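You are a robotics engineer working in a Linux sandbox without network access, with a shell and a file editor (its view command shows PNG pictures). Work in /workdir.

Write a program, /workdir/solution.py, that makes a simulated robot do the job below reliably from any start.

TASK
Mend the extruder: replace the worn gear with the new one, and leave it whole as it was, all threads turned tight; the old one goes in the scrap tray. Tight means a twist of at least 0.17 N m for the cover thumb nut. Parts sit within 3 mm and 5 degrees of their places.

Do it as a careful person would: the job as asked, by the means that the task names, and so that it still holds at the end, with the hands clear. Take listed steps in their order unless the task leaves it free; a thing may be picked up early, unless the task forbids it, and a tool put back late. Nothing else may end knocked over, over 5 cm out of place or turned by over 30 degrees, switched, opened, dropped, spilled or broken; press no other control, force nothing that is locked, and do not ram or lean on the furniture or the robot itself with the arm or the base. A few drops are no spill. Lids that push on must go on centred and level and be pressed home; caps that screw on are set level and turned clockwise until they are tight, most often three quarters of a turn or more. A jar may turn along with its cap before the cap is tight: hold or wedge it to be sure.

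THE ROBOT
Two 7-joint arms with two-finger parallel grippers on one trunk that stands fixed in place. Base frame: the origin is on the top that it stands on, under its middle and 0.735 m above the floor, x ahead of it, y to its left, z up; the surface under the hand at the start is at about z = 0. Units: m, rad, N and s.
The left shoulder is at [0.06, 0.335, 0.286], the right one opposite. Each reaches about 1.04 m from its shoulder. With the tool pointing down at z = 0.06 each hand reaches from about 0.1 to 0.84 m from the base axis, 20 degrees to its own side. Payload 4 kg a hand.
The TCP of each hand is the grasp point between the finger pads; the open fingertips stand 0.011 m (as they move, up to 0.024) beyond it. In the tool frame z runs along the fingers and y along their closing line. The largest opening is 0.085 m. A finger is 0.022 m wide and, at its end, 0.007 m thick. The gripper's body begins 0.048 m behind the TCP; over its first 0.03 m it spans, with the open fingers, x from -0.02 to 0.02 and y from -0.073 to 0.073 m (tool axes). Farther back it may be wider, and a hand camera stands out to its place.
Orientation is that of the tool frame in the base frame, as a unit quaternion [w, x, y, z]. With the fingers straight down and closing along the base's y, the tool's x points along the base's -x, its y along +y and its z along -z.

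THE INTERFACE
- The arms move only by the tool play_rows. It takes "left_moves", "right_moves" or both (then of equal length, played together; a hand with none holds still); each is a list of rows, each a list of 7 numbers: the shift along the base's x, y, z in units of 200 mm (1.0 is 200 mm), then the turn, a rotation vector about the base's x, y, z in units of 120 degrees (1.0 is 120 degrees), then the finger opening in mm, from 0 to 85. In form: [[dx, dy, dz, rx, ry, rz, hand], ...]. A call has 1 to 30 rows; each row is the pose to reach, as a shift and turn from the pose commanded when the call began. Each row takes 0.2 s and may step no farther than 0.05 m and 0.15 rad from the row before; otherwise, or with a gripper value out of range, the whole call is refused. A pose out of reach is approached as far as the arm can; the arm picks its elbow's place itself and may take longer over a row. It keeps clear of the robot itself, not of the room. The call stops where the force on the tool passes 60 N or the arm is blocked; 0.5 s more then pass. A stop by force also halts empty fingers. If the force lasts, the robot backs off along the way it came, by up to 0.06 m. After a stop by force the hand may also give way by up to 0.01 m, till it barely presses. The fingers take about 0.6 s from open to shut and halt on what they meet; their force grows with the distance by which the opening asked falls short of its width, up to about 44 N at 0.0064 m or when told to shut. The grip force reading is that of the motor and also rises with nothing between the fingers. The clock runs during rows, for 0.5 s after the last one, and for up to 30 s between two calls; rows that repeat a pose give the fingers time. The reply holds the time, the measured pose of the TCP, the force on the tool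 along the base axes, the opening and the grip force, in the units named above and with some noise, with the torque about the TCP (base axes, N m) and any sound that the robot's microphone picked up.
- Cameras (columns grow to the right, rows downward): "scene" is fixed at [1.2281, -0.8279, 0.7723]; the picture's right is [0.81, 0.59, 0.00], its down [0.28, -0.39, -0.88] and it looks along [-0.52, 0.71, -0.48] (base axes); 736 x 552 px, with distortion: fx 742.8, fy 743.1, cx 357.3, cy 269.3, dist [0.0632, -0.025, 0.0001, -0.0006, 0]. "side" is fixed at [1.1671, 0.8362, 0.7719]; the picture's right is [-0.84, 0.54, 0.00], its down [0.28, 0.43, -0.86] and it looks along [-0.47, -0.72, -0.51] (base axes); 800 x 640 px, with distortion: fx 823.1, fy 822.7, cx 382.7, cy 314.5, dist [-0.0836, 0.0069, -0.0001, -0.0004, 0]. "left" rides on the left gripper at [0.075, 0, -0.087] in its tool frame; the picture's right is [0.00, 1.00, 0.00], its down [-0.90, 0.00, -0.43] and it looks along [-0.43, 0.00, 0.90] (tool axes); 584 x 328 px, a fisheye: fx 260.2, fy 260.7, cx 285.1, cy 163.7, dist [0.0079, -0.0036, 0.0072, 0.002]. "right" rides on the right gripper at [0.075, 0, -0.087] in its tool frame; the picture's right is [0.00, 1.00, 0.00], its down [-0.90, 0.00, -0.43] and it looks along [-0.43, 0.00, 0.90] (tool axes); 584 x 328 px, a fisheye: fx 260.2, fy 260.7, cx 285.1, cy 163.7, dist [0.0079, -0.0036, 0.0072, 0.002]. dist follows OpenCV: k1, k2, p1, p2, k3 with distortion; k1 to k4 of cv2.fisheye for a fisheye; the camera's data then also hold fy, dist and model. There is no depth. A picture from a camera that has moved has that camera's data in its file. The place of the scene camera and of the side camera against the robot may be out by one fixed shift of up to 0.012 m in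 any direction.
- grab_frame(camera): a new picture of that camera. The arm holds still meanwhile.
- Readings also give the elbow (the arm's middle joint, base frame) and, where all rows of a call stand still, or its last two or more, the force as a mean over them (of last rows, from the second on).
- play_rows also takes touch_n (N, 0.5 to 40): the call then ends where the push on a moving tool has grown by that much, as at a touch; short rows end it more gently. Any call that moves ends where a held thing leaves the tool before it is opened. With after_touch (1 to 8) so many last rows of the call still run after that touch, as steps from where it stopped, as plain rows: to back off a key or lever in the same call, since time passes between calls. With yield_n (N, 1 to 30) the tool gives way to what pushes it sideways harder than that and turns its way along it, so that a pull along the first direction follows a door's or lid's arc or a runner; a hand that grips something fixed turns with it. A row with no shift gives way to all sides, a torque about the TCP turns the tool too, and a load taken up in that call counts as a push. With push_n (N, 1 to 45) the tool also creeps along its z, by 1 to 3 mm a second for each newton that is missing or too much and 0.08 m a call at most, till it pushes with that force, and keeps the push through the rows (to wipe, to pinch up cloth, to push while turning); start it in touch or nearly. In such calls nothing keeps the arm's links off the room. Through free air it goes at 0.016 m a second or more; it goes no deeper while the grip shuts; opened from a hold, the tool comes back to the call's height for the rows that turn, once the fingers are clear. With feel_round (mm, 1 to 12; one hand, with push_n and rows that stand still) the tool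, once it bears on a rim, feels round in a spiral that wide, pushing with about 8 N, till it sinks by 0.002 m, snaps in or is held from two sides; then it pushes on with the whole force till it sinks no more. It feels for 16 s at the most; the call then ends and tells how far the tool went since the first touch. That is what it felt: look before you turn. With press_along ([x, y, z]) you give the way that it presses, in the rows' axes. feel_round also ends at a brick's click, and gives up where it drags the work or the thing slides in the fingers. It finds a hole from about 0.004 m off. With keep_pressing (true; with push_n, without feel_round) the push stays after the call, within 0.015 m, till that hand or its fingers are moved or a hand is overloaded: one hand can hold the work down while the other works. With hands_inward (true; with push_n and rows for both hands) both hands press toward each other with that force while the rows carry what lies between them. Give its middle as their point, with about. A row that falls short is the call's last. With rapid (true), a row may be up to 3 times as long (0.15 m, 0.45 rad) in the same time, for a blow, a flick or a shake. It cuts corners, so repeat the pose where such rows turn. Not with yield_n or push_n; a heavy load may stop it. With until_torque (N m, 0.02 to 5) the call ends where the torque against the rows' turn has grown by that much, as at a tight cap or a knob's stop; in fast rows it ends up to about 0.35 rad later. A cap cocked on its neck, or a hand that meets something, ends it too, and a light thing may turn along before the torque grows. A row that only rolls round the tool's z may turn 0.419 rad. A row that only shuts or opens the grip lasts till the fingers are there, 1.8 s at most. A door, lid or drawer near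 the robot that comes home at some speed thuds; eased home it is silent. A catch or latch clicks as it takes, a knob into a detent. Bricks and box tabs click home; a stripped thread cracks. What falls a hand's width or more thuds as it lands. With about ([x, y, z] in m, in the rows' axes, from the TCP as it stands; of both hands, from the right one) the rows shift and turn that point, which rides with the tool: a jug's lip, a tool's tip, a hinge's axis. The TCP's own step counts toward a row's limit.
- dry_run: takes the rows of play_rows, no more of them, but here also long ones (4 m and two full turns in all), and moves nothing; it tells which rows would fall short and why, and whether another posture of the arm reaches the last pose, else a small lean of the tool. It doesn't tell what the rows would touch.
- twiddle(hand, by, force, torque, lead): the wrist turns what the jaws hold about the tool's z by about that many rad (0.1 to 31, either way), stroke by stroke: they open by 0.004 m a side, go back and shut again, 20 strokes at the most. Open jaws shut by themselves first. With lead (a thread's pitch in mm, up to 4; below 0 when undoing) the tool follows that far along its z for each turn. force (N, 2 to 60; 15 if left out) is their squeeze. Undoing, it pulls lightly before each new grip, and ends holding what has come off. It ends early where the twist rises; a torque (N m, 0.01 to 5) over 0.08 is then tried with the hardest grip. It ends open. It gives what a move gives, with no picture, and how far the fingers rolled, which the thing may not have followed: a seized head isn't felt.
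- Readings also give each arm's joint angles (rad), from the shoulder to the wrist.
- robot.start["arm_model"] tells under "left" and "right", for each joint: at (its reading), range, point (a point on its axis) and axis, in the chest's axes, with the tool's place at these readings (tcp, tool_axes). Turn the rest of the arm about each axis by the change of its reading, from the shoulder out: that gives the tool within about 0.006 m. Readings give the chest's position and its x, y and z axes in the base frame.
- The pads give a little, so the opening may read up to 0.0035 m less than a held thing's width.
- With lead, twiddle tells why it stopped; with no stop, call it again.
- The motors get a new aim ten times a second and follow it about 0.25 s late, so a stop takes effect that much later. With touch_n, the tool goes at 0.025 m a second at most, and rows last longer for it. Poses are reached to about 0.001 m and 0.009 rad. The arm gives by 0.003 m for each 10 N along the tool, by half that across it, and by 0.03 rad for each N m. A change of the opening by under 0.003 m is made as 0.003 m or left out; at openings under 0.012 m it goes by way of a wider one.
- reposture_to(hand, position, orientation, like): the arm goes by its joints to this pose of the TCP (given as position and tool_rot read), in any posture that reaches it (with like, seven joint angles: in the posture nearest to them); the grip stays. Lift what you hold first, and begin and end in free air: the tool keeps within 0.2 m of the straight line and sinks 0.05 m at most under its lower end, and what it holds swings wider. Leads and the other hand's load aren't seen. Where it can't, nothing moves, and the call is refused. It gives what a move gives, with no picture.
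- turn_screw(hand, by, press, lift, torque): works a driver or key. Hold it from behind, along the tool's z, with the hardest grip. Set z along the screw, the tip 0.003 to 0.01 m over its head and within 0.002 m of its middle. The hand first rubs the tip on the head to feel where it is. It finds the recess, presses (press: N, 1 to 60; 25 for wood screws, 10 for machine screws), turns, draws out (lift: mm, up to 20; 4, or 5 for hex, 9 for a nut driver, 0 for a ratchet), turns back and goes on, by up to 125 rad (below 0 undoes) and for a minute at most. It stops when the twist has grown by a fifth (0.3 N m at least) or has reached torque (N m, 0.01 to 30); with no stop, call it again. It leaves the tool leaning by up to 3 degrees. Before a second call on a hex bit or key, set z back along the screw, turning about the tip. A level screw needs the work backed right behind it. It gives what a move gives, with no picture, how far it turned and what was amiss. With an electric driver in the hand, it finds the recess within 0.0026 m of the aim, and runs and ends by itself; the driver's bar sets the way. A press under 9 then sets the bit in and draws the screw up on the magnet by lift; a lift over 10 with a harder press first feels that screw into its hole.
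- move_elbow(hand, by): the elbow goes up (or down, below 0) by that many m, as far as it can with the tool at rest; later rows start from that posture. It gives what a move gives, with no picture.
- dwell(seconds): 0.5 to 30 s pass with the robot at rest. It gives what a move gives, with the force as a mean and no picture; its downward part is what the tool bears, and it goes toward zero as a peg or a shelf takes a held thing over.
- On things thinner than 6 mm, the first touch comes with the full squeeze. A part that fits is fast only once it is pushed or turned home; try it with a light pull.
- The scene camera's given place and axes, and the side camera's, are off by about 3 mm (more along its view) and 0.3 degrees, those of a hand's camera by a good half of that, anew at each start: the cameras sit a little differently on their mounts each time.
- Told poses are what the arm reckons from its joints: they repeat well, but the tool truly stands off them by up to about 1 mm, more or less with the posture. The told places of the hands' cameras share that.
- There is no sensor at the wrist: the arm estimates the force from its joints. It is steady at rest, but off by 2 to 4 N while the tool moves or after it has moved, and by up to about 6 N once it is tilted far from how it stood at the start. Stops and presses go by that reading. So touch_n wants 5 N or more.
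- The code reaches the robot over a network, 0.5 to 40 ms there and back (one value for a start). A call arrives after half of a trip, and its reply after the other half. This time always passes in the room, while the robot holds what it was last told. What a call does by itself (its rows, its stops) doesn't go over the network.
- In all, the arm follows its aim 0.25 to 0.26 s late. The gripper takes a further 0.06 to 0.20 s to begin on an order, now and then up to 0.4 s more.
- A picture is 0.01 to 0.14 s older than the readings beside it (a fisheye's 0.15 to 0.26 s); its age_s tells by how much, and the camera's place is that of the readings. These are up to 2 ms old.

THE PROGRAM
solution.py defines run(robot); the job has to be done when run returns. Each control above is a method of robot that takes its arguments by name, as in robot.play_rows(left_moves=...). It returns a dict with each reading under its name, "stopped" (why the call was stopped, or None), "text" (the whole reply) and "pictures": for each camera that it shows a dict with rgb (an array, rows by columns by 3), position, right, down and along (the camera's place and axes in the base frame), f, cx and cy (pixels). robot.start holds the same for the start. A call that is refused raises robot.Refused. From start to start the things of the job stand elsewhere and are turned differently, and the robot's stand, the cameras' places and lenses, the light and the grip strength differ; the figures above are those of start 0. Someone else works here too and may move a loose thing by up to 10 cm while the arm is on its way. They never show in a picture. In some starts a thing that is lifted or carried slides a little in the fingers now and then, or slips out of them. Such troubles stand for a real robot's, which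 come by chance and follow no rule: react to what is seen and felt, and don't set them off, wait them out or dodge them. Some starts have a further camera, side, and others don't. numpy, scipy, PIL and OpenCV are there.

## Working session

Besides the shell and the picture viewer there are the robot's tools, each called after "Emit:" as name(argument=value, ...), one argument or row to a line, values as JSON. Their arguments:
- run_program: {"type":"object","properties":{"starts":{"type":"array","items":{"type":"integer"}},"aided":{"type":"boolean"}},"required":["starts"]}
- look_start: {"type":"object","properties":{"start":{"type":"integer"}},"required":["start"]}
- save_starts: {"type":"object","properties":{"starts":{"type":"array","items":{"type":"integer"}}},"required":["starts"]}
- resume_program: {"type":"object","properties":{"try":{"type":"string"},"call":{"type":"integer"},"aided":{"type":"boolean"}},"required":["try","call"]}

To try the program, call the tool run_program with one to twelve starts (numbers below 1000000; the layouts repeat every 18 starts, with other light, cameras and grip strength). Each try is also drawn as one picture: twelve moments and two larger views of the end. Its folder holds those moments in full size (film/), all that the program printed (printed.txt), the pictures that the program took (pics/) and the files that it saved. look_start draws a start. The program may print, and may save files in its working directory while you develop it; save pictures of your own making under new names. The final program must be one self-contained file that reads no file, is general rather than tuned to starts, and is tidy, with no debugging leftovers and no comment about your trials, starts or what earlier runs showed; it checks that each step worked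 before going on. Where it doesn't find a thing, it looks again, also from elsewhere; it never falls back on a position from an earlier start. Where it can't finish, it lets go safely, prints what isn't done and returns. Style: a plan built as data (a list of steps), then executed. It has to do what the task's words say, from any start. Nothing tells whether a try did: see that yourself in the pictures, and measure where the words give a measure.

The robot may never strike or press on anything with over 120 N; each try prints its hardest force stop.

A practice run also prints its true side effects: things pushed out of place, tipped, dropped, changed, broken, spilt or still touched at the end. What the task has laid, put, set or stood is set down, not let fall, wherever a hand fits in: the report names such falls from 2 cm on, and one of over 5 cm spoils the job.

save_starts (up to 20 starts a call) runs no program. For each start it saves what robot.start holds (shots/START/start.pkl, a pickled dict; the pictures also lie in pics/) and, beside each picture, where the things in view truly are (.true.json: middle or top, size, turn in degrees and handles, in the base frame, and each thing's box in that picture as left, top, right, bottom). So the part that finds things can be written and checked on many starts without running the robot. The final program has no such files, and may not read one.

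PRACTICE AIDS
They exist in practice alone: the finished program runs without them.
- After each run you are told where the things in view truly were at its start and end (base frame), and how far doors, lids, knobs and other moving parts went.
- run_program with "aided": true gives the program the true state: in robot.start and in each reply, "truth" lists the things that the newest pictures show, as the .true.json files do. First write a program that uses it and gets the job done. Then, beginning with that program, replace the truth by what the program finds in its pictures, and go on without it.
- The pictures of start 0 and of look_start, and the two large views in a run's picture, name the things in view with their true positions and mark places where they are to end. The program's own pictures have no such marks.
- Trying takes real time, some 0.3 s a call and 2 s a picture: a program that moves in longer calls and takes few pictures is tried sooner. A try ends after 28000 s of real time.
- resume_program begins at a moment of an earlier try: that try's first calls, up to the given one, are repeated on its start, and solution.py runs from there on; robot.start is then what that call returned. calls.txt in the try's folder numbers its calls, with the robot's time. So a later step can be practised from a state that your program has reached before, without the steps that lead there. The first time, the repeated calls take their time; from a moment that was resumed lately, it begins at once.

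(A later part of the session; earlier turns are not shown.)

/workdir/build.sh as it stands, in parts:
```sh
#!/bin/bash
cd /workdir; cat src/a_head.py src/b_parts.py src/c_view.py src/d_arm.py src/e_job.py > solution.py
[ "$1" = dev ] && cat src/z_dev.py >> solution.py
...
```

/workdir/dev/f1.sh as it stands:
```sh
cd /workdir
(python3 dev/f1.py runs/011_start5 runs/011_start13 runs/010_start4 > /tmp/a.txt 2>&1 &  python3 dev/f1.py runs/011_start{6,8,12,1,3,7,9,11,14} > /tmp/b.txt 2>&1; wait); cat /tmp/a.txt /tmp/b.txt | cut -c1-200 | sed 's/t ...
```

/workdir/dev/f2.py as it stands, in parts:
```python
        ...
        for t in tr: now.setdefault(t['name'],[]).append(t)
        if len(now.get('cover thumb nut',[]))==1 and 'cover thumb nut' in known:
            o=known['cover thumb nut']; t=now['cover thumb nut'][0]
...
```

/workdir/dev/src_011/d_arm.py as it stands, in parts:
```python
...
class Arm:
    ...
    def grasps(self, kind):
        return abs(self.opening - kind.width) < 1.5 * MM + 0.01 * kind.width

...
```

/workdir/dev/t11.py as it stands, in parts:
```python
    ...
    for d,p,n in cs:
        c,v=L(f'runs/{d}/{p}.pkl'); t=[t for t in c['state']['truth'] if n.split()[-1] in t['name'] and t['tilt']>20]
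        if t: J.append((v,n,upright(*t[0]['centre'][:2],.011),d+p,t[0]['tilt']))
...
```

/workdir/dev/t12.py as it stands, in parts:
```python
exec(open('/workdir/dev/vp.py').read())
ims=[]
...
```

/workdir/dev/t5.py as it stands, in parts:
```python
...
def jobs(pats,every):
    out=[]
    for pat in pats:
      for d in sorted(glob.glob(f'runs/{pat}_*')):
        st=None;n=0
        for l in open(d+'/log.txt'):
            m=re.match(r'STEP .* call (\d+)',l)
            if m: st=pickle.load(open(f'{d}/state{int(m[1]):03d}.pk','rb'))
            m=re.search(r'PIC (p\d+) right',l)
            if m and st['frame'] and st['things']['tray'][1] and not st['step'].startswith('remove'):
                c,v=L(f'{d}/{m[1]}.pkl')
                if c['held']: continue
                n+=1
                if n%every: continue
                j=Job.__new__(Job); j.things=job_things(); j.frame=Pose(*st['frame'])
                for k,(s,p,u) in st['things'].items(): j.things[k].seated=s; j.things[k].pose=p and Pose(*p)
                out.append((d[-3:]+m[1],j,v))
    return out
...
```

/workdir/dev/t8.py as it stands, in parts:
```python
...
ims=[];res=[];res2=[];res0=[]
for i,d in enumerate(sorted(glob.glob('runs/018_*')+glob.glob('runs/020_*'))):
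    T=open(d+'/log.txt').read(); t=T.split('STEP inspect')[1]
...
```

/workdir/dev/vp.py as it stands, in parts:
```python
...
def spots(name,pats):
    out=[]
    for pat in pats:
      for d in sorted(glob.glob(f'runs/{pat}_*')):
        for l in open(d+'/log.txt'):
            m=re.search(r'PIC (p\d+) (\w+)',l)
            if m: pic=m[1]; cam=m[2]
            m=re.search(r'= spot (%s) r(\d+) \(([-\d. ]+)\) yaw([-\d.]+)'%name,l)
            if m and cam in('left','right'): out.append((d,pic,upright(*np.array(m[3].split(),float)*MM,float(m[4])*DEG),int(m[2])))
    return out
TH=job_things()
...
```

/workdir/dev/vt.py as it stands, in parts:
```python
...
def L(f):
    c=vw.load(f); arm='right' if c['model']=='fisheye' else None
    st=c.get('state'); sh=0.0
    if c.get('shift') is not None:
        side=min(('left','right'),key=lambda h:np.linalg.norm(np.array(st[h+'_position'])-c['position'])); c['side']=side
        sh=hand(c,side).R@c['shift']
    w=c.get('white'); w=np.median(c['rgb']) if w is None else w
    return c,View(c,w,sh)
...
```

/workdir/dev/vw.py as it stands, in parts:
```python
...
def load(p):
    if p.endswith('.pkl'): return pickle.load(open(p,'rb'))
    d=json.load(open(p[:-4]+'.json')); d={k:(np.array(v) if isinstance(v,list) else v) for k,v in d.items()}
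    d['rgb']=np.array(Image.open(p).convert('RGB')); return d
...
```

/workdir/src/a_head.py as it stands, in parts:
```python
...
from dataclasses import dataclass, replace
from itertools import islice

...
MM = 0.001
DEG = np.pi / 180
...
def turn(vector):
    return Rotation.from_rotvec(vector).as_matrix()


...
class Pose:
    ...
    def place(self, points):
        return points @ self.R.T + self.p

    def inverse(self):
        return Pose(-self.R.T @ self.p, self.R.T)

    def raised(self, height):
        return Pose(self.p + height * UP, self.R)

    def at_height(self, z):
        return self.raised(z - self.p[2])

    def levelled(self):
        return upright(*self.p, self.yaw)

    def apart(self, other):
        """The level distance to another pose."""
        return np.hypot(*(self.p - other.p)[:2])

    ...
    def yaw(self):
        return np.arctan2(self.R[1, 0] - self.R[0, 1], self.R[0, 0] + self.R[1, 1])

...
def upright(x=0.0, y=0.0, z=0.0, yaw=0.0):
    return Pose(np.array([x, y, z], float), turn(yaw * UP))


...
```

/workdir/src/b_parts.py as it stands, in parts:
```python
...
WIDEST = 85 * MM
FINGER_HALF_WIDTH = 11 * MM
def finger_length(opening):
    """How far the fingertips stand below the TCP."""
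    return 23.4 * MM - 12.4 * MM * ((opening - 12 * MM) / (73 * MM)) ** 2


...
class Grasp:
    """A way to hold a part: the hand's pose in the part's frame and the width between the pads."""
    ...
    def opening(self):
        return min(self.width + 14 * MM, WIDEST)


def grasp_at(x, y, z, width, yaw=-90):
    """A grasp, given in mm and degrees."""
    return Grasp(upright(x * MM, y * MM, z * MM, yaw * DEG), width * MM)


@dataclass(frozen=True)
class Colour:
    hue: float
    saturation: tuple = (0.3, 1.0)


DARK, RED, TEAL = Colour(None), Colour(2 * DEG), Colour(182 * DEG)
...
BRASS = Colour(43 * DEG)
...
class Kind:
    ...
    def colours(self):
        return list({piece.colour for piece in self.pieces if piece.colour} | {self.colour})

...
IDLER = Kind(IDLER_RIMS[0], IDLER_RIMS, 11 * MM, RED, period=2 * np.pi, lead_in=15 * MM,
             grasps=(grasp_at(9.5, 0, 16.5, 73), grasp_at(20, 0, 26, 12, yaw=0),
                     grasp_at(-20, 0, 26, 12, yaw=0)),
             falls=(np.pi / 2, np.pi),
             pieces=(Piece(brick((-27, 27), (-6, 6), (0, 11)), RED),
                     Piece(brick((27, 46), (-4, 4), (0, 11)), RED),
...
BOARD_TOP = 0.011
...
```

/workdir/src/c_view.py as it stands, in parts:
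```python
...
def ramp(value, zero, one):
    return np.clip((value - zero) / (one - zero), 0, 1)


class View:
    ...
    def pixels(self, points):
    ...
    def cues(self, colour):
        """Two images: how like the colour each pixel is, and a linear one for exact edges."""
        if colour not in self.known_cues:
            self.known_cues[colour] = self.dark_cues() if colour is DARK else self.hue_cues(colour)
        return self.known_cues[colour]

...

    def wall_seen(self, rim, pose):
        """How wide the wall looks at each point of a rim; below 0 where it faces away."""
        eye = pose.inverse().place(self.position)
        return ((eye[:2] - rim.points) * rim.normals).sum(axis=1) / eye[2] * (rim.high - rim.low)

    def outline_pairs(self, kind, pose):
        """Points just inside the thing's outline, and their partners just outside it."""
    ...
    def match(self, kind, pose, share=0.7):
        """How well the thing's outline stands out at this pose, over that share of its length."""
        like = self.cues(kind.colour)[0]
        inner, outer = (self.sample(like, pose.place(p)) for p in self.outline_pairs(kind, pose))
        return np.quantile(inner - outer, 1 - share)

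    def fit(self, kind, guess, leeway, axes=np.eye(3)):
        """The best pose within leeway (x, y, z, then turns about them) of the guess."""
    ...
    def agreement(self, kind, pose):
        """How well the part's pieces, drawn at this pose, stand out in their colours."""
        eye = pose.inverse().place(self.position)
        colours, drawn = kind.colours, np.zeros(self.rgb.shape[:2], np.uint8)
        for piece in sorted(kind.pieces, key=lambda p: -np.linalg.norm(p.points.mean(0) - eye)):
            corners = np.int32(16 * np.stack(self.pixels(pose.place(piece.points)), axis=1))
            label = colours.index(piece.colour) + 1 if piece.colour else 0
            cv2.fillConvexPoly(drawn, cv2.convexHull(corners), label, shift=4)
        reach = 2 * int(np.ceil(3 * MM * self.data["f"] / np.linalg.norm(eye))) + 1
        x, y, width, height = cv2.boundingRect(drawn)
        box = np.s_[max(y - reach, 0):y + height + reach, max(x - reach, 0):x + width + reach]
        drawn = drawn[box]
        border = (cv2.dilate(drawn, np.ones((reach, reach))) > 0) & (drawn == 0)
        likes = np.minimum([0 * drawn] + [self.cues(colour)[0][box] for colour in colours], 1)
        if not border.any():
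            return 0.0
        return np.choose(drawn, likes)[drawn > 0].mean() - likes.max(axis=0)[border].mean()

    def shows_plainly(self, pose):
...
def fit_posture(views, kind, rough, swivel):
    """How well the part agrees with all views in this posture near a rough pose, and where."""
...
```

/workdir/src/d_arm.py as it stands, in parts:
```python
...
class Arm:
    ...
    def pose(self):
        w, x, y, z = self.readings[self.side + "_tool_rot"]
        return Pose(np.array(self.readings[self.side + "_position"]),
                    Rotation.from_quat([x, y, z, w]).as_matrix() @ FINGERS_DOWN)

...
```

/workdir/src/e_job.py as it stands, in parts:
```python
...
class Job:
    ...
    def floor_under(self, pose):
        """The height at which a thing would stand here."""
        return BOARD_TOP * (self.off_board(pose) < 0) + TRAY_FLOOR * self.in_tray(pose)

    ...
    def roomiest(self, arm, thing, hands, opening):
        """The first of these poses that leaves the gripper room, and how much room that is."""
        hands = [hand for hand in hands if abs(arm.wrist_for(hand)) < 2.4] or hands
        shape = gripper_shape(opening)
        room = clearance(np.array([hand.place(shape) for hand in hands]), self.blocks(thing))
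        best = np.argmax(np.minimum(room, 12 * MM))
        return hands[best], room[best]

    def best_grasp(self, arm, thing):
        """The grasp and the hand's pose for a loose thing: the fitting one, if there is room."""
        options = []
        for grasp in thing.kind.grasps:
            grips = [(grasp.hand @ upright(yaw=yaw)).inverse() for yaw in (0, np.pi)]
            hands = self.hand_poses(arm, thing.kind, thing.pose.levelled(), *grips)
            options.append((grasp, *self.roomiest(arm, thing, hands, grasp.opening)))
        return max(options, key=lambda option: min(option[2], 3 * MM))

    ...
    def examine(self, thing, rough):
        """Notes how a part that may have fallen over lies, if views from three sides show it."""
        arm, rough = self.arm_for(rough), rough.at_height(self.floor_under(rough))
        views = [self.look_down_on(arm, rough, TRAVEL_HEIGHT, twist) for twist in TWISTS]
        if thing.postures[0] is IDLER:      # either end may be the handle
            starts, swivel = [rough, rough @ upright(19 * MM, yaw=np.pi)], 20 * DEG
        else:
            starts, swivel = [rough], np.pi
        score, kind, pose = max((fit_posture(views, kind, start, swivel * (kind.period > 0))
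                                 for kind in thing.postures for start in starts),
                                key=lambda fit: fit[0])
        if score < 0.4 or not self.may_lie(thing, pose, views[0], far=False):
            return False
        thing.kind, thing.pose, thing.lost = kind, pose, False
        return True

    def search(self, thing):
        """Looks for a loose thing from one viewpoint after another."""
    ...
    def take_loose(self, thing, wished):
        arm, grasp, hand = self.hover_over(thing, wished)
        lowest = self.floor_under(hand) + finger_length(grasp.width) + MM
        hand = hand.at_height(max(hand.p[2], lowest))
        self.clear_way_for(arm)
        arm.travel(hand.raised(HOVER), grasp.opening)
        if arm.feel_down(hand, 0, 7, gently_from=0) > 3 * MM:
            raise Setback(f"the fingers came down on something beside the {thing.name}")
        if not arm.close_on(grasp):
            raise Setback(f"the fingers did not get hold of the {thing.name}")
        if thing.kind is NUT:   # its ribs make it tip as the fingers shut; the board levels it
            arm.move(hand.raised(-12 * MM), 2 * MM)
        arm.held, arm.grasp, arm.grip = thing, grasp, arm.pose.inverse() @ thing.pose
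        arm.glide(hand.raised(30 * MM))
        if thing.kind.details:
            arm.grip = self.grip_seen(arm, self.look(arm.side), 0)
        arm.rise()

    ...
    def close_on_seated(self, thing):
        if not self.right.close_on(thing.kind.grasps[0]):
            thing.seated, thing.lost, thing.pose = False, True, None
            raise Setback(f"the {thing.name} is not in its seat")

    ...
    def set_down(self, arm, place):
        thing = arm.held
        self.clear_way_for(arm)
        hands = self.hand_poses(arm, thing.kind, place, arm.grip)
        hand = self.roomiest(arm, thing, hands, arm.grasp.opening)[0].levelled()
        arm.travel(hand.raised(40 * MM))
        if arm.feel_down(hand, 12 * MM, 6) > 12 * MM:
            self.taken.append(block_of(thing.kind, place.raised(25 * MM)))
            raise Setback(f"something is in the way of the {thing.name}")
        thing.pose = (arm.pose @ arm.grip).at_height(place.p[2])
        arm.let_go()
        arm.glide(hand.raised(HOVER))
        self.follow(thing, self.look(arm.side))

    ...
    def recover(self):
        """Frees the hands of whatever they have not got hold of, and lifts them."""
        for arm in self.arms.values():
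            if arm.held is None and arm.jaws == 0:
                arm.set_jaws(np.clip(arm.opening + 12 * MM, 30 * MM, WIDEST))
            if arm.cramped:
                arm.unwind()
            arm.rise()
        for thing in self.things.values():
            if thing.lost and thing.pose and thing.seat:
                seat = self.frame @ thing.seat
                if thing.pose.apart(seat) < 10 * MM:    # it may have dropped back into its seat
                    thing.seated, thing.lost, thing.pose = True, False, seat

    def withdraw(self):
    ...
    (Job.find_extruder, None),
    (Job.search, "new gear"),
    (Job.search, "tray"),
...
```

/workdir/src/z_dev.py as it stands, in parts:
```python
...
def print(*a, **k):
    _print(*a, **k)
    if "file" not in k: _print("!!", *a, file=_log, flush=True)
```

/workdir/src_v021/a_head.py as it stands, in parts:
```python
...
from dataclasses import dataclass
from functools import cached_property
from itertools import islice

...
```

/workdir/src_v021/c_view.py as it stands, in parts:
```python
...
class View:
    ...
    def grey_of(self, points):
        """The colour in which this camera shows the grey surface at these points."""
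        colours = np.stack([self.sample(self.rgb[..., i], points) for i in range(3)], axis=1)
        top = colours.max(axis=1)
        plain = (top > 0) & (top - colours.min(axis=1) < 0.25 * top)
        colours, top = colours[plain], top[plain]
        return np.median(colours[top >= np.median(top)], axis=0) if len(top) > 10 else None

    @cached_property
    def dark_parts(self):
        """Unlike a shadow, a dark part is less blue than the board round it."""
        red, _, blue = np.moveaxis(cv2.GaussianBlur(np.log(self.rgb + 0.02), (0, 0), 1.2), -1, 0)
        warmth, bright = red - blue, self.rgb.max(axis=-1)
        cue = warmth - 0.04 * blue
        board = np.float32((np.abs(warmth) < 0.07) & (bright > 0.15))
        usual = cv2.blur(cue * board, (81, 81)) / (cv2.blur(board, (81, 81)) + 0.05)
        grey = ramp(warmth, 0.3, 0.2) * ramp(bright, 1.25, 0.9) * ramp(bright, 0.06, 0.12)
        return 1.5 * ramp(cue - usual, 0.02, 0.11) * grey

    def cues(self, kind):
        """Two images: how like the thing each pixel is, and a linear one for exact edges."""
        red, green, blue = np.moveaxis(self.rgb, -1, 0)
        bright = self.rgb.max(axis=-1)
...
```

```bash
cd /workdir; grep -A12 "def install" src_v021/e_job.py; cat > /tmp/t4.py <<'EOF'
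exec(open('/workdir/dev/vp.py').read())
ims=[]
for d in sorted(glob.glob('runs/026_*')+glob.glob('runs/021_*')+glob.glob('runs/020_*')):
    txt=open(d+'/log.txt').read()
    for name,nxt in (('new gear','idler'),('idler','bearing')):
        m=re.search(r'STEP install %s call (\d+)(.*?)STEP install %s'%(name,nxt),txt,re.S)
        if not m: continue
        pics=re.findall(r'PIC (p\d+) right\n(?=!! install .* not seen|$)',m[2])
        st=pickle.load(open(f'{d}/state{int(m[1]):03d}.pk','rb')); fr=Pose(*st['frame']); th=TH[name]; P=fr@th.seat
        out=[]
        for p in pics:
            c,v=L(f'{d}/{p}.pkl'); q=v.fit(th.kind,P,[.002,.002,0,0,0,2*DEG if th.kind.period else 0]); out.append('%.2f/%.2f'%(v.match(th.kind,q),v.match(th.kind,q,.5)))
            if d.endswith('026_start13') and name=='new gear' and len(ims)<2:
                like=v.cues(th.kind.colour)[0]; im=vw.gam(c['rgb']).copy()
                a,b=v.outline_pairs(th.kind,q)
                for pts,col in((a,(255,0,255)),(b,(0,255,0))):
                    for u,w in zip(*v.pixels(q.place(pts))): im[int(w+.5),int(u+.5)]=col
                ims.append(cv2.resize(np.hstack([im[60:260,180:400],np.dstack([np.uint8(like*255)]*3)[60:260,180:400]]),None,fx=2.5,fy=2.5,interpolation=cv2.INTER_NEAREST))
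        print(d[5:].replace('start',''),name[:3],*out,end=' | ')
cv2.imwrite('v/a.png',np.vstack(ims)[...,::-1])
EOF
python3 /tmp/t4.py
```

```text
    def install(self, thing):
        arm, kind = self.right, thing.kind
        self.insert(thing, lambda hand: arm.feel_down(hand, 5 * MM, 8, kind.lead_in) < 4 * MM)
        arm.move(arm.aim.raised(35 * MM), 10 * MM)
        if kind is COVER:
            self.check_cover()
        elif kind.hue is not None:
            view = self.look_down_on(arm, thing.pose, TRAVEL_HEIGHT)
            leeway = [2 * MM, 2 * MM, 0, 0, 0, 2 * DEG if kind.period else 0]
            if view.match(kind, view.fit(kind, thing.pose, leeway)) < 0.4:
                raise Setback(f"the {thing.name} is not seen in its seat")

    def start_thread(self, nut):
020_360 new 0.47/1.00 | 020_360 idl 1.00/1.00 | 020_361 new 0.94/1.00 | 020_361 idl 1.00/1.00 | 020_362 new 0.58/1.00 | 020_362 idl 1.00/1.00 | 020_363 new 1.00/1.00 | 020_363 idl 1.00/1.00 | 020_364 new 0.87/1.00 | 020_364 idl 1.00/1.00 | 020_365 new 0.97/1.00 | 020_365 idl 1.00/1.00 | 020_366 new 0.74/1.00 | 020_366 idl 1.00/1.00 | 020_372 new 1.00/1.00 | 020_372 idl 1.00/1.00 | 020_374 new 1.00/1.00 | 020_374 idl 1.00/1.00 | 020_375 new 0.98/1.00 | 020_375 idl 1.00/1.00 | 020_376 new 0.73/1.00 | 020_376 idl 1.00/1.00 | 020_377 new 0.98/1.00 | 020_377 idl 1.00/1.00 | 021_1001 new 1.00/1.00 | 021_1001 idl 1.00/1.00 | 021_1002 new 1.00/1.00 | 021_1002 idl 1.00/1.00 | 021_1003 new 1.00/1.00 | 021_1003 idl 1.00/1.00 | 021_1004 new 0.89/1.00 | 021_1004 idl 1.00/1.00 | 021_1005 new 0.96/1.00 | 021_1005 idl 1.00/1.00 | 021_1006 new 0.89/1.00 | 021_1006 idl 1.00/1.00 | 021_367 new 0.98/1.00 | 021_367 idl 1.00/1.00 | 021_368 new 0.58/1.00 | 021_368 idl 1.00/1.00 | 021_369 new 0.82/1.00 | 021_369 idl 1.00/1.00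 | 021_370 new 0.66/1.00 | 021_370 idl 1.00/1.00 | 021_371 new 1.00/1.00 | 021_371 idl 1.00/1.00 | 021_373 new 0.67/1.00 | 021_373 idl 1.00/1.00 | 026_0 new 0.77/1.00 | 026_0 idl 1.00/1.00 | 026_12 new 0.71/1.00 | 026_12 idl 1.00/1.00 | 026_13 new 0.34/1.00 0.30/1.00 0.31/0.94 0.32/0.94 0.65/0.99 | 026_13 idl 1.00/1.00 | 026_14 new 0.40/1.00 | 026_14 idl 1.00/1.00 | 
```

View /workdir/v/a.png

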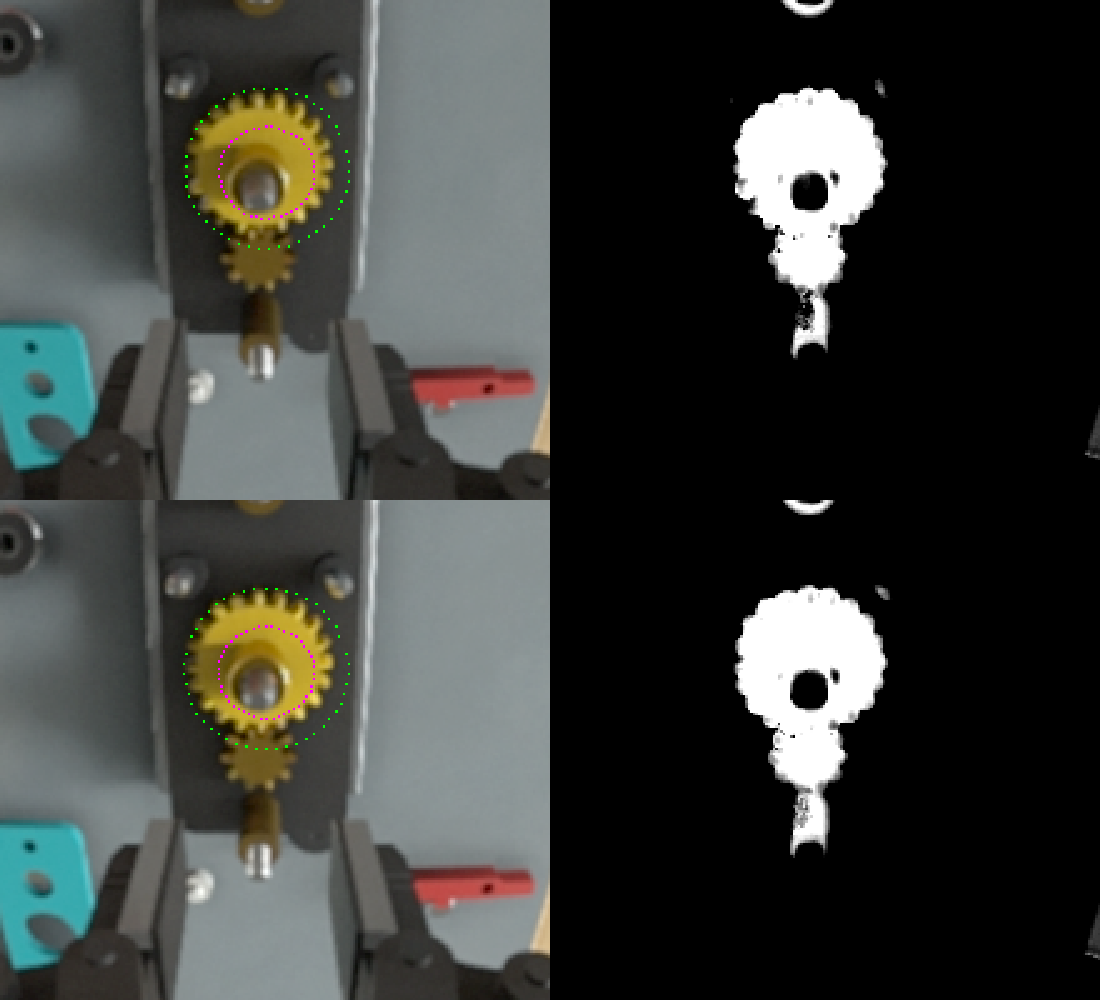

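```bash
cd /workdir; sed -i 's/if view.match(kind, view.fit(kind, thing.pose, leeway)) < 0.4:/if view.match(kind, view.fit(kind, thing.pose, leeway), share=0.5) < 0.5:/' src/e_job.py; grep -n "^!! \|examine\|best_grasp" runs/026_start14/log.txt | sed 's/ tilt0\.[0-4]//g; s/ yaw[-0-9.]*//g; s/cover thumb //' | awk 'NR<=32 || NR>150' | cut -c1-170 | tail -75; grep -n "^!! \|best_grasp\|spot bearing" runs/026_start0/log.txt | tail -14 | cut -c1-150
```

```text
100:!! INJECT drop first nut (544.4 -109.9 11.0) room 5
103:!! remove first nut: the first nut slipped out of the fingers
118:    = examine first nut True posture 2 (498.9 -119.4 11.0) rough (498.4 -120.4 11.0) TRUE nut (499.0 -119.0 18.0) tilt 180
197:!! INJECT drop second nut (522.8 89.7 11.0) room 26
200:!! remove second nut: the second nut slipped out of the fingers
215:    = examine second nut False posture 0 (523.4 100.6 142.9) rough (397.0 93.4 11.0) TRUE nut (399.0 93.0 18.0) tilt 180
228:    = examine second nut False posture 0 (523.4 100.6 142.9) rough (541.3 173.0 11.0)
247:    = examine second nut False posture 0 (523.4 100.6 142.9) rough (639.6 288.7 11.0)
267:    = examine second nut False posture 0 (523.4 100.6 142.9) rough (342.5 -70.4 11.0)
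280:    = examine second nut False posture 0 (523.4 100.6 142.9) rough (682.6 -45.5 11.0)
295:    = examine second nut False posture 0 (523.4 100.6 142.9) rough (360.6 -44.5 11.0)
308:    = examine second nut False posture 0 (523.4 100.6 142.9) rough (680.5 -73.5 11.0)
323:    = examine second nut False posture 0 (523.4 100.6 142.9) rough (683.5 254.5 11.0)
339:    = examine second nut False posture 0 (523.4 100.6 142.9) rough (360.7 -0.5 11.0)
355:    = examine second nut False posture 0 (523.4 100.6 142.9) rough (559.7 -329.1 11.0)
371:    = examine second nut False posture 0 (523.4 100.6 142.9) rough (680.2 -179.5 11.0)
384:    = examine second nut False posture 0 (523.4 100.6 142.9) rough (680.2 -159.5 11.0)
400:    = examine second nut False posture 0 (523.4 100.6 142.9) rough (561.6 288.9 11.0)
416:    = examine second nut False posture 0 (523.4 100.6 142.9) rough (539.3 193.0 11.0)
434:    = examine second nut False posture 0 (523.4 100.6 142.9) rough (684.0 -237.5 11.0)
447:    = examine second nut False posture 0 (523.4 100.6 142.9) rough (367.8 -296.5 11.0)
462:    = examine second nut False posture 0 (523.4 100.6 142.9) rough (679.9 -269.5 11.0)
475:    = examine second nut False posture 0 (523.4 100.6 142.9) rough (697.9 -271.5 11.0)
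490:    = examine second nut False posture 0 (523.4 100.6 142.9) rough (354.8 27.6 11.0)
508:    = examine second nut False posture 0 (523.4 100.6 142.9) rough (677.3 196.5 11.0)
521:    = examine second nut False posture 0 (523.4 100.6 142.9) rough (491.6 285.1 11.0)
522:!! remove second nut: the second nut is nowhere to be seen
539:    = examine second nut False posture 0 (523.4 100.6 142.9) rough (541.3 191.0 11.0)
553:    = examine second nut False posture 0 (523.4 100.6 142.9) rough (399.0 93.4 11.0) TRUE nut (399.0 93.0 18.0) tilt 180
570:    = examine second nut False posture 0 (523.4 100.6 142.9) rough (539.4 207.0 11.0)
589:    = examine second nut False posture 0 (523.4 100.6 142.9) rough (541.3 177.0 11.0)
605:    = examine second nut False posture 0 (523.4 100.6 142.9) rough (342.5 -70.4 11.0)
2286:!! start thread first nut: there is no room for the fingers round the first nut
2287:    = best_grasp 0 (499.1 -119.6 35.0) room -8
2302:    = examine first nut True posture 2 (498.9 -119.7 11.0) rough (499.1 -119.6 11.0) TRUE nut (499.0 -119.0 18.0) tilt 180
2303:!! start thread first nut: there is no room for the fingers round the first nut
2308:!! Not done: start thread first nut, tighten first nut, check cover, start thread second nut, tighten second nut, inspect
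502:!! install bearing: there is no room for the fingers round the bearing
503:    = best_grasp 0 (495.5 -65.2 35.5) yaw-90.5 tilt0.0 room -6
506:    = spot bearing r20 (495.1 -64.2 11.0) yaw-0.5 tilt0.0 m1.20
507:!! install bearing: there is no room for the fingers round the bearing
508:    = best_grasp 0 (495.1 -64.2 35.5) yaw-90.5 tilt0.0 room -5
511:    = spot bearing r20 (495.1 -64.8 11.0) yaw-0.5 tilt0.0 m1.14
512:!! install bearing: there is no room for the fingers round the bearing
513:    = best_grasp 0 (495.1 -64.8 35.5) yaw-90.5 tilt0.0 room -5
516:    = spot bearing r20 (494.9 -64.4 11.0) yaw-0.5 tilt0.0 m1.22
517:!! install bearing: there is no room for the fingers round the bearing
518:    = best_grasp 0 (494.9 -64.4 35.5) yaw-90.5 tilt0.0 room -5
521:    = spot bearing r20 (495.0 -64.4 11.0) yaw-0.5 tilt0.0 m1.12
522:!! install bearing: there is no room for the fingers round the bearing
526:!! Not done: install bearing, install cover, start thread first nut, tighten first nut, check cover, start thread second nut, tighten second nut, 
```

```bash
cd /workdir; cat > /tmp/ex.py <<'EOF'
exec(open('/workdir/dev/vp.py').read())
def examinations(pats):
    out=[]
    for pat in pats:
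      for d in sorted(glob.glob(f'runs/{pat}_*')):
        pics=[]; fits_=[]
        for l in open(d+'/log.txt'):
            m=re.search(r'PIC (p\d+)',l)
            if m: pics.append(m[1]); fits_=[]
            m=re.match(r'\s+fit ([-\d.]+)',l)
            if m: fits_.append(float(m[1]))
            m=re.search(r'= examine (.*?) (True|False) .* rough \(([-\d. ]+)\) yaw([-\d.]+)',l)
            if m:
                t=re.search(r'TRUE (.*?) \(([-\d. ]+)\) tilt (\d+)',l)
                out.append(dict(d=d,pics=pics[-3:],name=m[1],ok=m[2],rough=upright(*np.array(m[3].split(),float)*MM,float(m[4])*DEG),fits=fits_,true=t and (t[1],np.array(t[2].split(),float)*MM,int(t[3]))))
    return out
EOF
cat > /tmp/t5.py <<'EOF'
exec(open('/tmp/ex.py').read())
E=examinations(['023','024','025','026'])
T=[e for e in E if e['true'] and e['name'].split()[-1] in e['true'][0]]
for e in T: print(e['d'][5:],e['pics'][0],e['name'],e['ok'],e['fits'],e['true'][2])
F=sorted([e for e in E if e not in T],key=lambda e:-max(e['fits']))
print(len(F))
for e in F[:8]: print('F',e['d'][5:],e['pics'][0],e['name'],e['ok'],e['fits'],e['rough'].p, e['true'])
EOF
sed -i 's/if e not in T/if not any(e is t for t in T)/' /tmp/t5.py; python3 /tmp/t5.py
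```

```text
023_start0 p002 first nut True [0.13, 0.27, 0.5] 180
023_start0 p006 first nut True [0.08, 0.27, 0.52] 180
023_start0 p011 first nut True [0.07, 0.25, 0.53] 180
023_start0 p019 first nut True [0.12, 0.33, 0.47] 180
023_start0 p023 first nut True [0.11, 0.31, 0.48] 180
023_start0 p028 first nut True [0.11, 0.32, 0.48] 180
023_start0 p031 first nut True [0.37, 0.49, 0.27] 90
023_start0 p035 first nut True [0.37, 0.5, 0.28] 90
023_start0 p040 first nut True [0.39, 0.52, 0.29] 90
023_start0 p043 first nut True [0.71, 0.39, 0.24] 0
024_start13 p002 first nut True [0.56, 0.65, 0.32] 90
024_start13 p006 first nut True [0.57, 0.66, 0.32] 90
024_start13 p011 first nut True [0.43, 0.54, 0.32] 90
024_start13 p014 first nut True [0.76, 0.44, 0.27] 0
025_start3 p002 worn gear True [0.68, 0.86, 0.68] 128
025_start3 p006 worn gear True [0.69, 0.87, 0.69] 128
025_start3 p011 worn gear True [0.67, 0.85, 0.69] 129
025_start3 p015 worn gear True [0.83, 0.71, 0.69] 0
026_start0 p009 first nut True [0.77, 0.4, 0.3] 0
026_start0 p014 second nut True [0.72, 0.37, 0.24] 0
026_start0 p029 worn gear True [0.8, 0.65, 0.61] 0
026_start12 p012 second nut True [0.79, 0.44, 0.31] 0
026_start13 p009 first nut True [0.75, 0.46, 0.27] 0
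026_start13 p094 second nut True [0.56, 0.4, 0.1] 90
026_start14 p009 first nut True [0.23, 0.18, 0.69] 180
026_start14 p014 second nut False [-0.08, 0.1, 0.38] 180
026_start14 p095 second nut False [-0.07, 0.1, 0.39] 180
026_start14 p173 second nut False [-0.08, 0.1, 0.39] 180
026_start14 p254 second nut False [-0.07, 0.11, 0.37] 180
026_start14 p332 second nut False [-0.09, 0.1, 0.38] 180
026_start14 p413 second nut True [-0.06, 0.1, 0.4] 180
026_start14 p421 idler True [0.88, 0.72, 0.68, 0.66, 0.83, 0.71] 0
026_start14 p462 first nut True [0.23, 0.18, 0.67] 180
026_start14 p466 first nut True [0.21, 0.18, 0.67] 180
026_start14 p470 first nut True [0.21, 0.18, 0.67] 180
026_start14 p474 first nut True [0.21, 0.17, 0.68] 180
026_start14 p478 first nut True [0.22, 0.17, 0.69] 180
026_start14 p482 first nut True [0.22, 0.18, 0.69] 180
026_start14 p486 first nut True [0.23, 0.17, 0.67] 180
026_start3 p256 second nut False [0.38, 0.28, 0.03] 0
026_start3 p554 second nut False [0.32, 0.21, 0.03] 0
425
F 026_start13 p109 second nut True [0.46, 0.29, -0.01] [0.44 0.14 0.01] None
F 026_start13 p099 second nut True [0.44, 0.34, -0.02] [0.44 0.14 0.01] None
F 026_start13 p114 second nut True [0.44, 0.32, -0.02] [0.44 0.14 0.01] None
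F 026_start13 p119 second nut True [0.44, 0.27, -0.04] [0.44 0.14 0.01] None
F 026_start13 p104 second nut True [0.43, 0.31, -0.03] [0.44 0.14 0.01] None
F 026_start9 p332 first nut False [0.39, 0.41, 0.05] [0.5  0.17 0.01] None
F 026_start14 p176 second nut False [0.39, 0.3, -0.0] [0.54 0.18 0.01] None
F 026_start9 p041 first nut False [0.39, 0.37, 0.05] [0.5  0.17 0.01] None
```

```bash
cd /workdir; cat > /tmp/t6.py <<'EOF'
exec(open('/tmp/ex.py').read())
E=examinations(['023','024','026'])
rows=[]
for d,p in (('026_start14','p014'),('026_start14','p009'),('026_start13','p094'),('026_start13','p109'),('023_start0','p031')):
    e=[e for e in E if e['d'].endswith(d) and e['pics'][0]==p][0]; row=[]
    for f in e['pics']:
        c,v=L(f"{e['d']}/{f}.pkl"); u,w=v.pixels(e['rough'].p+[0,0,.008]); h=32
        box=np.s_[int(w)-h:int(w)+h,int(u)-h:int(u)+h]
        cue=np.dstack([v.cues(BRASS)[0],v.cues(BRASS)[0]*.6+np.minimum(v.cues(DARK)[0],1)*.4,np.minimum(v.cues(DARK)[0],1)])
        row+=[cv2.resize(vw.gam(c['rgb'])[box],None,fx=3,fy=3,interpolation=cv2.INTER_CUBIC),cv2.resize(np.uint8(cue[box]*255),None,fx=3,fy=3,interpolation=cv2.INTER_NEAREST)]
    rows.append(np.hstack(row))
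cv2.imwrite('v/a.png',np.vstack(rows)[...,::-1])
EOF
python3 /tmp/t6.py
```

```text
(no output)
```

View /workdir/v/a.png

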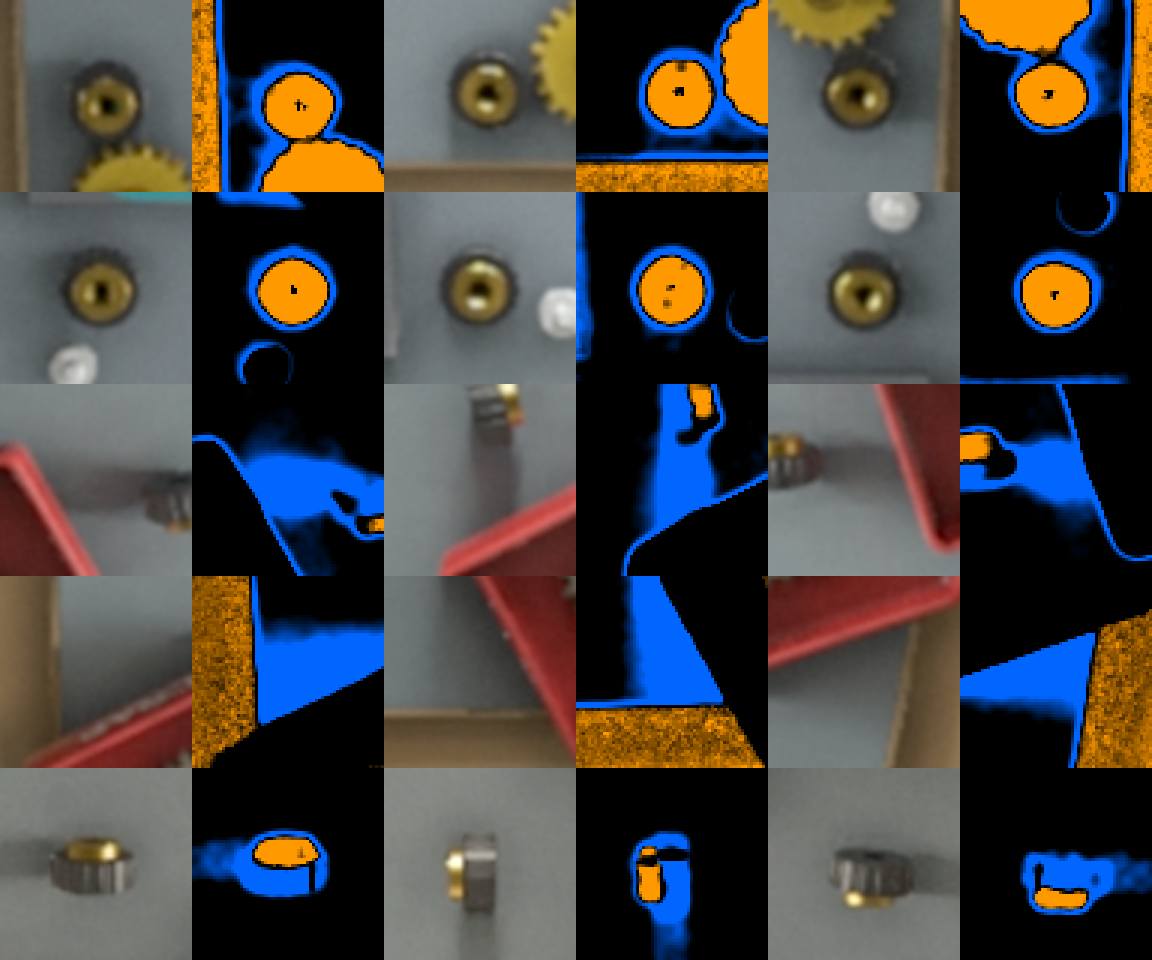

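```bash
cd /workdir; python3 - <<'EOF'
def sub(f,a,b):
    s=open(f).read(); assert s.count(a)==1,(f,a,s.count(a)); open(f,'w').write(s.replace(a,b))
sub('src/a_head.py','from itertools import islice','from functools import cached_property\nfrom itertools import islice')
sub('src/c_view.py','''    def wall_seen(''','''    @cached_property
    def slopes(self):
        """How steeply each colour changes down and across the picture."""
        return np.stack(np.gradient(cv2.GaussianBlur(np.log(self.rgb + 0.05), (0, 0), 0.7),
                                    axis=(0, 1)))

    def wall_seen(''')
sub('src/c_view.py','''        """How well the part's pieces, drawn at this pose, stand out in their colours."""''','''        """How well the part, drawn at this pose, stands out: in its colours and by sharp edges."""''')
sub('src/c_view.py','''        return np.choose(drawn, likes)[drawn > 0].mean() - likes.max(axis=0)[border].mean()
''','''        inside, spill = np.choose(drawn, likes)[drawn > 0].mean(), likes.max(axis=0)[border].mean()
        normals = np.stack(np.gradient(np.float32(drawn > 0)))
        edge = normals.any(axis=0)
        normals = normals[:, edge] / np.hypot(*normals[:, edge])
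        slopes = (self.slopes[(slice(None), *box)][:, edge] * normals[..., None]).sum(axis=0)
        sharp = ramp(np.abs(slopes).max(axis=-1), 0.02, 0.08).mean()
        self.terms = inside, spill, sharp
        return (inside - spill + sharp) / 2
''')
EOF
cat > /tmp/t7.py <<'EOF'
exec(open('/tmp/ex.py').read())
E=examinations(['022','023','024','025','026'])
T=[e for e in E if e['true'] and e['name'].split()[-1] in e['true'][0]]
F=sorted([e for e in E if not any(e is t for t in T)],key=lambda e:-max(e['fits']))
def uniq(L_):
    out=[]
    for e in L_:
        if not any(o['d']==e['d'] and o['rough'].apart(e['rough'])<.004 and (o['true'] and o['true'][2])==(e['true'] and e['true'][2]) for o in out): out.append(e)
    return out
items=uniq(T)+uniq(F)[:14]
for k,e in enumerate(items):
    if k%2!=int(sys.argv[1]): continue
    views=[L(f"{e['d']}/{f}.pkl")[1] for f in e['pics']]; th=TH[e['name']]; rough=e['rough']
    if th.kind is IDLER: starts,sw=[rough,rough@upright(19*MM,yaw=np.pi)],20*DEG
    else: starts,sw=[rough],np.pi
    t0=time.time(); fs=[max((fit_posture(views,k_,s,sw*(k_.period>0)) for s in starts),key=lambda f:f[0]) for k_ in th.postures]
    b=max(fs,key=lambda f:f[0]); terms=[]
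    for v in views: v.terms=(0,0,0); v.agreement(b[1],b[2]); terms.append(v.terms)
    print(e['d'][5:],e['pics'][0],e['name'][-5:],'tilt',e['true'] and e['true'][2],np.array([f[0] for f in fs]),'terms',np.mean(terms,0),'err',e['true'] and round(np.hypot(*(b[2].p-e['true'][1])[:2])*1000,1),'%.0fs'%(time.time()-t0),flush=True)
EOF
(OMP_NUM_THREADS=1 timeout 560 python3 /tmp/t7.py 0 > /tmp/o0 & OMP_NUM_THREADS=1 timeout 560 python3 /tmp/t7.py 1 > /tmp/o1; wait); sort -k3,3 -k5,5 /tmp/o0 /tmp/o1
```

```text
025_start3 p015  gear tilt 0 [0.78 0.7  0.62] terms [0.84 0.01 0.72] err 0.5 3s
026_start0 p029  gear tilt 0 [0.78 0.66 0.6 ] terms [0.88 0.1  0.78] err 0.6 3s
025_start3 p002  gear tilt 128 [0.55 0.77 0.57] terms [0.87 0.   0.69] err 5.1 3s
025_start3 p006  gear tilt 128 [0.58 0.77 0.56] terms [0.86 0.   0.67] err 4.8 4s
025_start3 p011  gear tilt 129 [0.58 0.77 0.56] terms [0.86 0.01 0.69] err 5.7 4s
026_start0 p014 d nut tilt 0 [0.78 0.56 0.52] terms [0.9  0.18 0.84] err 1.6 3s
026_start12 p012 d nut tilt 0 [0.87 0.61 0.63] terms [0.88 0.1  0.95] err 1.0 2s
026_start13 p094 d nut tilt 90 [0.51 0.51 0.27] terms [0.69 0.37 0.71] err 26.3 4s
026_start13 p099 d nut tilt None [0.44 0.39 0.21] terms [0.84 0.43 0.48] err None 4s
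026_start13 p109 d nut tilt None [0.46 0.38 0.21] terms [0.83 0.43 0.5 ] err None 4s
026_start14 p014 d nut tilt 180 [0.37 0.42 0.62] terms [0.72 0.35 0.88] err 0.8 4s
026_start14 p092 d nut tilt None [0.4  0.39 0.22] terms [0.58 0.28 0.5 ] err None 5s
026_start14 p176 d nut tilt None [0.41 0.4  0.24] terms [0.63 0.28 0.47] err None 5s
026_start14 p180 d nut tilt None [0.39 0.38 0.21] terms [0.57 0.24 0.45] err None 4s
026_start14 p207 d nut tilt 0 [0.38 0.42 0.64] terms [0.73 0.38 0.92] err 35.5 4s
026_start14 p387 d nut tilt None [0.39 0.41 0.22] terms [0.59 0.31 0.53] err None 5s
026_start3 p036 d nut tilt None [0.3  0.28 0.18] terms [0.61 0.38 0.37] err None 5s
026_start3 p160 d nut tilt None [0.4  0.35 0.22] terms [0.68 0.32 0.45] err None 4s
026_start3 p174 d nut tilt None [0.37 0.36 0.16] terms [0.66 0.31 0.39] err None 4s
026_start3 p256 d nut tilt 0 [0.36 0.36 0.19] terms [0.65 0.38 0.46] err 5.7 4s
026_start3 p422 d nut tilt None [0.43 0.33 0.2 ] terms [0.82 0.5  0.55] err None 4s
026_start3 p554 d nut tilt 0 [0.38 0.3  0.22] terms [0.63 0.37 0.49] err 13.9 4s
022_start1001 p034 idler tilt 0 [0.92 0.75 0.87] terms [0.97 0.12 0.99] err 10.6 12s
026_start14 p421 idler tilt 0 [0.93 0.76 0.88] terms [0.98 0.1  0.99] err 9.7 12s
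022_start1001 p002 idler tilt 180 [0.87 0.75 0.93] terms [0.98 0.11 0.99] err 11.2 10s
022_start1001 p010 idler tilt 180 [0.85 0.75 0.91] terms [0.96 0.12 0.98] err 11.7 10s
022_start1001 p019 idler tilt 180 [0.85 0.75 0.9 ] terms [0.96 0.14 0.98] err 12.2 14s
022_start1001 p022 idler tilt 90 [0.8  0.87 0.79] terms [0.95 0.17 0.97] err 9.8 14s
022_start1001 p031 idler tilt 90 [0.83 0.91 0.83] terms [0.96 0.12 0.97] err 10.0 11s
023_start0 p002 t nut tilt 180 [0.4  0.42 0.71] terms [0.72 0.23 0.94] err 1.3 4s
023_start0 p011 t nut tilt 180 [0.47 0.44 0.74] terms [0.71 0.19 0.97] err 1.3 4s
023_start0 p019 t nut tilt 180 [0.46 0.46 0.71] terms [0.72 0.26 0.96] err 1.6 4s
023_start0 p031 t nut tilt 90 [0.41 0.68 0.37] terms [0.68 0.2  0.88] err 1.2 3s
023_start0 p043 t nut tilt 0 [0.8  0.56 0.56] terms [0.89 0.2  0.91] err 0.4 3s
024_start13 p002 t nut tilt 90 [0.57 0.74 0.41] terms [0.8  0.17 0.85] err 3.0 3s
024_start13 p011 t nut tilt 90 [0.43 0.69 0.37] terms [0.67 0.16 0.86] err 2.6 3s
024_start13 p014 t nut tilt 0 [0.85 0.61 0.6 ] terms [0.88 0.13 0.95] err 0.6 3s
026_start0 p009 t nut tilt 0 [0.81 0.55 0.57] terms [0.91 0.14 0.86] err 1.5 3s
026_start13 p009 t nut tilt 0 [0.78 0.58 0.53] terms [0.87 0.12 0.81] err 0.8 3s
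026_start14 p009 t nut tilt 180 [0.55 0.49 0.82] terms [0.77 0.08 0.96] err 0.3 4s
026_start9 p143 t nut tilt None [0.5  0.48 0.36] terms [0.54 0.17 0.63] err None 4s
026_start9 p332 t nut tilt None [0.52 0.49 0.35] terms [0.57 0.2  0.67] err None 4s
026_start9 p431 t nut tilt None [0.51 0.5  0.27] terms [0.57 0.21 0.67] err None 4s
```

```bash
cd /workdir; python3 - <<'EOF'
def sub(f,a,b):
    s=open(f).read(); assert s.count(a)==1,(f,a,s.count(a)); open(f,'w').write(s.replace(a,b))
sub('src/c_view.py','        self.terms = inside, spill, sharp\n','')
sub('src/e_job.py','if score < 0.4 or','if score < 0.57 or')
sub('src/b_parts.py','''        return min(self.width + 14 * MM, WIDEST)

''','''        return min(self.width + 14 * MM, WIDEST)

    @property
    def leans(self):
        return self.hand.tilt > DEG

    def leaning(self, angle):
        """This hold with the hand tilted about its closing line, the fingertips no lower."""
        corner = upright(np.sign(angle) * FINGER_HALF_WIDTH, 0, -finger_length(self.width))
        pivot = upright(corner.p[0] / 2, 0, corner.p[2]) @ Pose(np.zeros(3), turn([0, angle, 0]))
        return Grasp(self.hand @ pivot @ corner.inverse(), self.width)

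''')
sub('src/e_job.py','''        options = []
        for grasp in thing.kind.grasps:
''','''        options, grasps = [], thing.kind.grasps
        for grasp in (*grasps, grasps[0].leaning(25 * DEG), grasps[0].leaning(-25 * DEG)):
''')
sub('src/e_job.py','''        lowest = self.floor_under(hand) + finger_length(grasp.width) + MM
        hand = hand.at_height(max(hand.p[2], lowest))
''','''        tips = hand.place(np.array([[x, 0, -finger_length(grasp.width)]
                                    for x in (-FINGER_HALF_WIDTH, FINGER_HALF_WIDTH)]))
        hand = hand.raised(max(self.floor_under(hand) + MM - tips[:, 2].min(), 0))
''')
sub('src/e_job.py','''        hand = self.roomiest(arm, thing, hands, arm.grasp.opening)[0].levelled()
''','''        hand = self.roomiest(arm, thing, hands, arm.grasp.opening)[0]
        hand = hand if arm.grasp.leans else hand.levelled()
''')
sub('src/e_job.py','''            thing.seated, thing.lost, thing.pose = False, True, None
''','''            thing.seated, thing.lost, thing.pose = False, True, thing.pose.at_height(BOARD_TOP)
''')
sub('src/e_job.py','''            if thing.lost and thing.pose and thing.seat:
                seat = self.frame @ thing.seat
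                if thing.pose.apart(seat) < 10 * MM:    # it may have dropped back into its seat
                    thing.seated, thing.lost, thing.pose = True, False, seat
''','''            if thing.lost and thing.pose and thing.seat and thing.pose.p[2] > 0.06:
                seat = self.frame @ thing.seat
                if thing.pose.apart(seat) < 10 * MM:    # it may have dropped back into its seat
                    thing.seated, thing.lost, thing.pose = True, False, seat
''')
EOF
awk 'length>100 {print FILENAME": "FNR}' src/[a-e]*.py
n=$(grep -n "no room" runs/026_start0/log.txt | head -1 | cut -d: -f1); sed -n "$((n-3)),$((n+2))p" runs/026_start0/log.txt | cut -c1-130; grep STEP runs/026_start0/log.txt | tail -4; n=$(grep -n "no room" runs/026_start14/log.txt | head -1 | cut -d: -f1); sed -n "$((n-3)),$((n+2))p" runs/026_start14/log.txt | cut -c1-130; grep STEP runs/026_start14/log.txt | tail -4;  grep -n -A3 "second nut is not in its seat" runs/026_start13/log.txt | cut -c1-130; grep STEP runs/026_start13/log.txt | tail -4
```

```text
  #365 t=581.1 r move<glide  (495.4 -63.9 168.8) yaw-90.3 tilt0.2 F(0 -0 -1) Tz0.02 o=42.3/0 w=0.87 ez=0.63 
  #366 t=581.1 PIC p058 right
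    = spot bearing r20 (495.5 -65.2 11.0) yaw-0.5 tilt0.0 m1.09
!! install bearing: there is no room for the fingers round the bearing
    = best_grasp 0 (495.5 -65.2 35.5) yaw-90.5 tilt0.0 room -6
  #367 t=582.1 r move<glide  (494.8 -65.3 167.8) yaw-90.5 tilt0.0 F(-0 0 0) Tz0.02 o=42.3/0 w=0.87 ez=0.63 
STEP install idler call 313
STEP install bearing call 332
STEP recover call 374
STEP withdraw call 374
      fit 0.18 (494.1 -116.2 11.0) yaw62.4 tilt0.0
      fit 0.67 (499.7 -119.1 11.0) yaw-0.1 tilt0.0
    = examine first nut True posture 2 (499.7 -119.1 11.0) yaw-0.1 tilt0.0 rough (498.9 -119.4 11.0) yaw-0.1 tilt0.0 TRUE cover th
!! start thread first nut: there is no room for the fingers round the first nut
    = best_grasp 0 (499.7 -119.1 35.0) yaw-150.1 tilt0.0 room -8
  #1609 t=2711.9 r roll<travel  (498.8 -99.8 168.0) yaw-148.1 tilt0.2 F(0 -1 2) Tz-0.19 o=38.7/0 w=-0.35 ez=0.61 
STEP install cover call 1578
STEP start thread first nut call 1597
STEP recover call 1674
STEP withdraw call 1674
700:!! start thread second nut: the second nut is not in its seat
701-  #517 t=822.4 r set_jaws<recover  (570.0 -19.4 126.2) yaw87.2 tilt0.1 F(-0 -1 2) Tz0.03 o=30.0/0 w=-1.61 ez=0.49 
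702-  #518 t=823.5 r move<glide  (570.1 -19.6 168.5) yaw87.2 tilt0.2 F(-1 -0 -2) Tz-0.05 o=30.0/0 w=-1.65 ez=0.51 
703-  #519 t=827.1 r roll<travel  (570.1 -19.5 167.8) yaw-70.2 tilt0.0 F(1 -1 1) Tz0.00 o=30.0/0 w=0.82 ez=0.48 
STEP check cover call 491
STEP start thread second nut call 494
STEP recover call 682
STEP withdraw call 684
```

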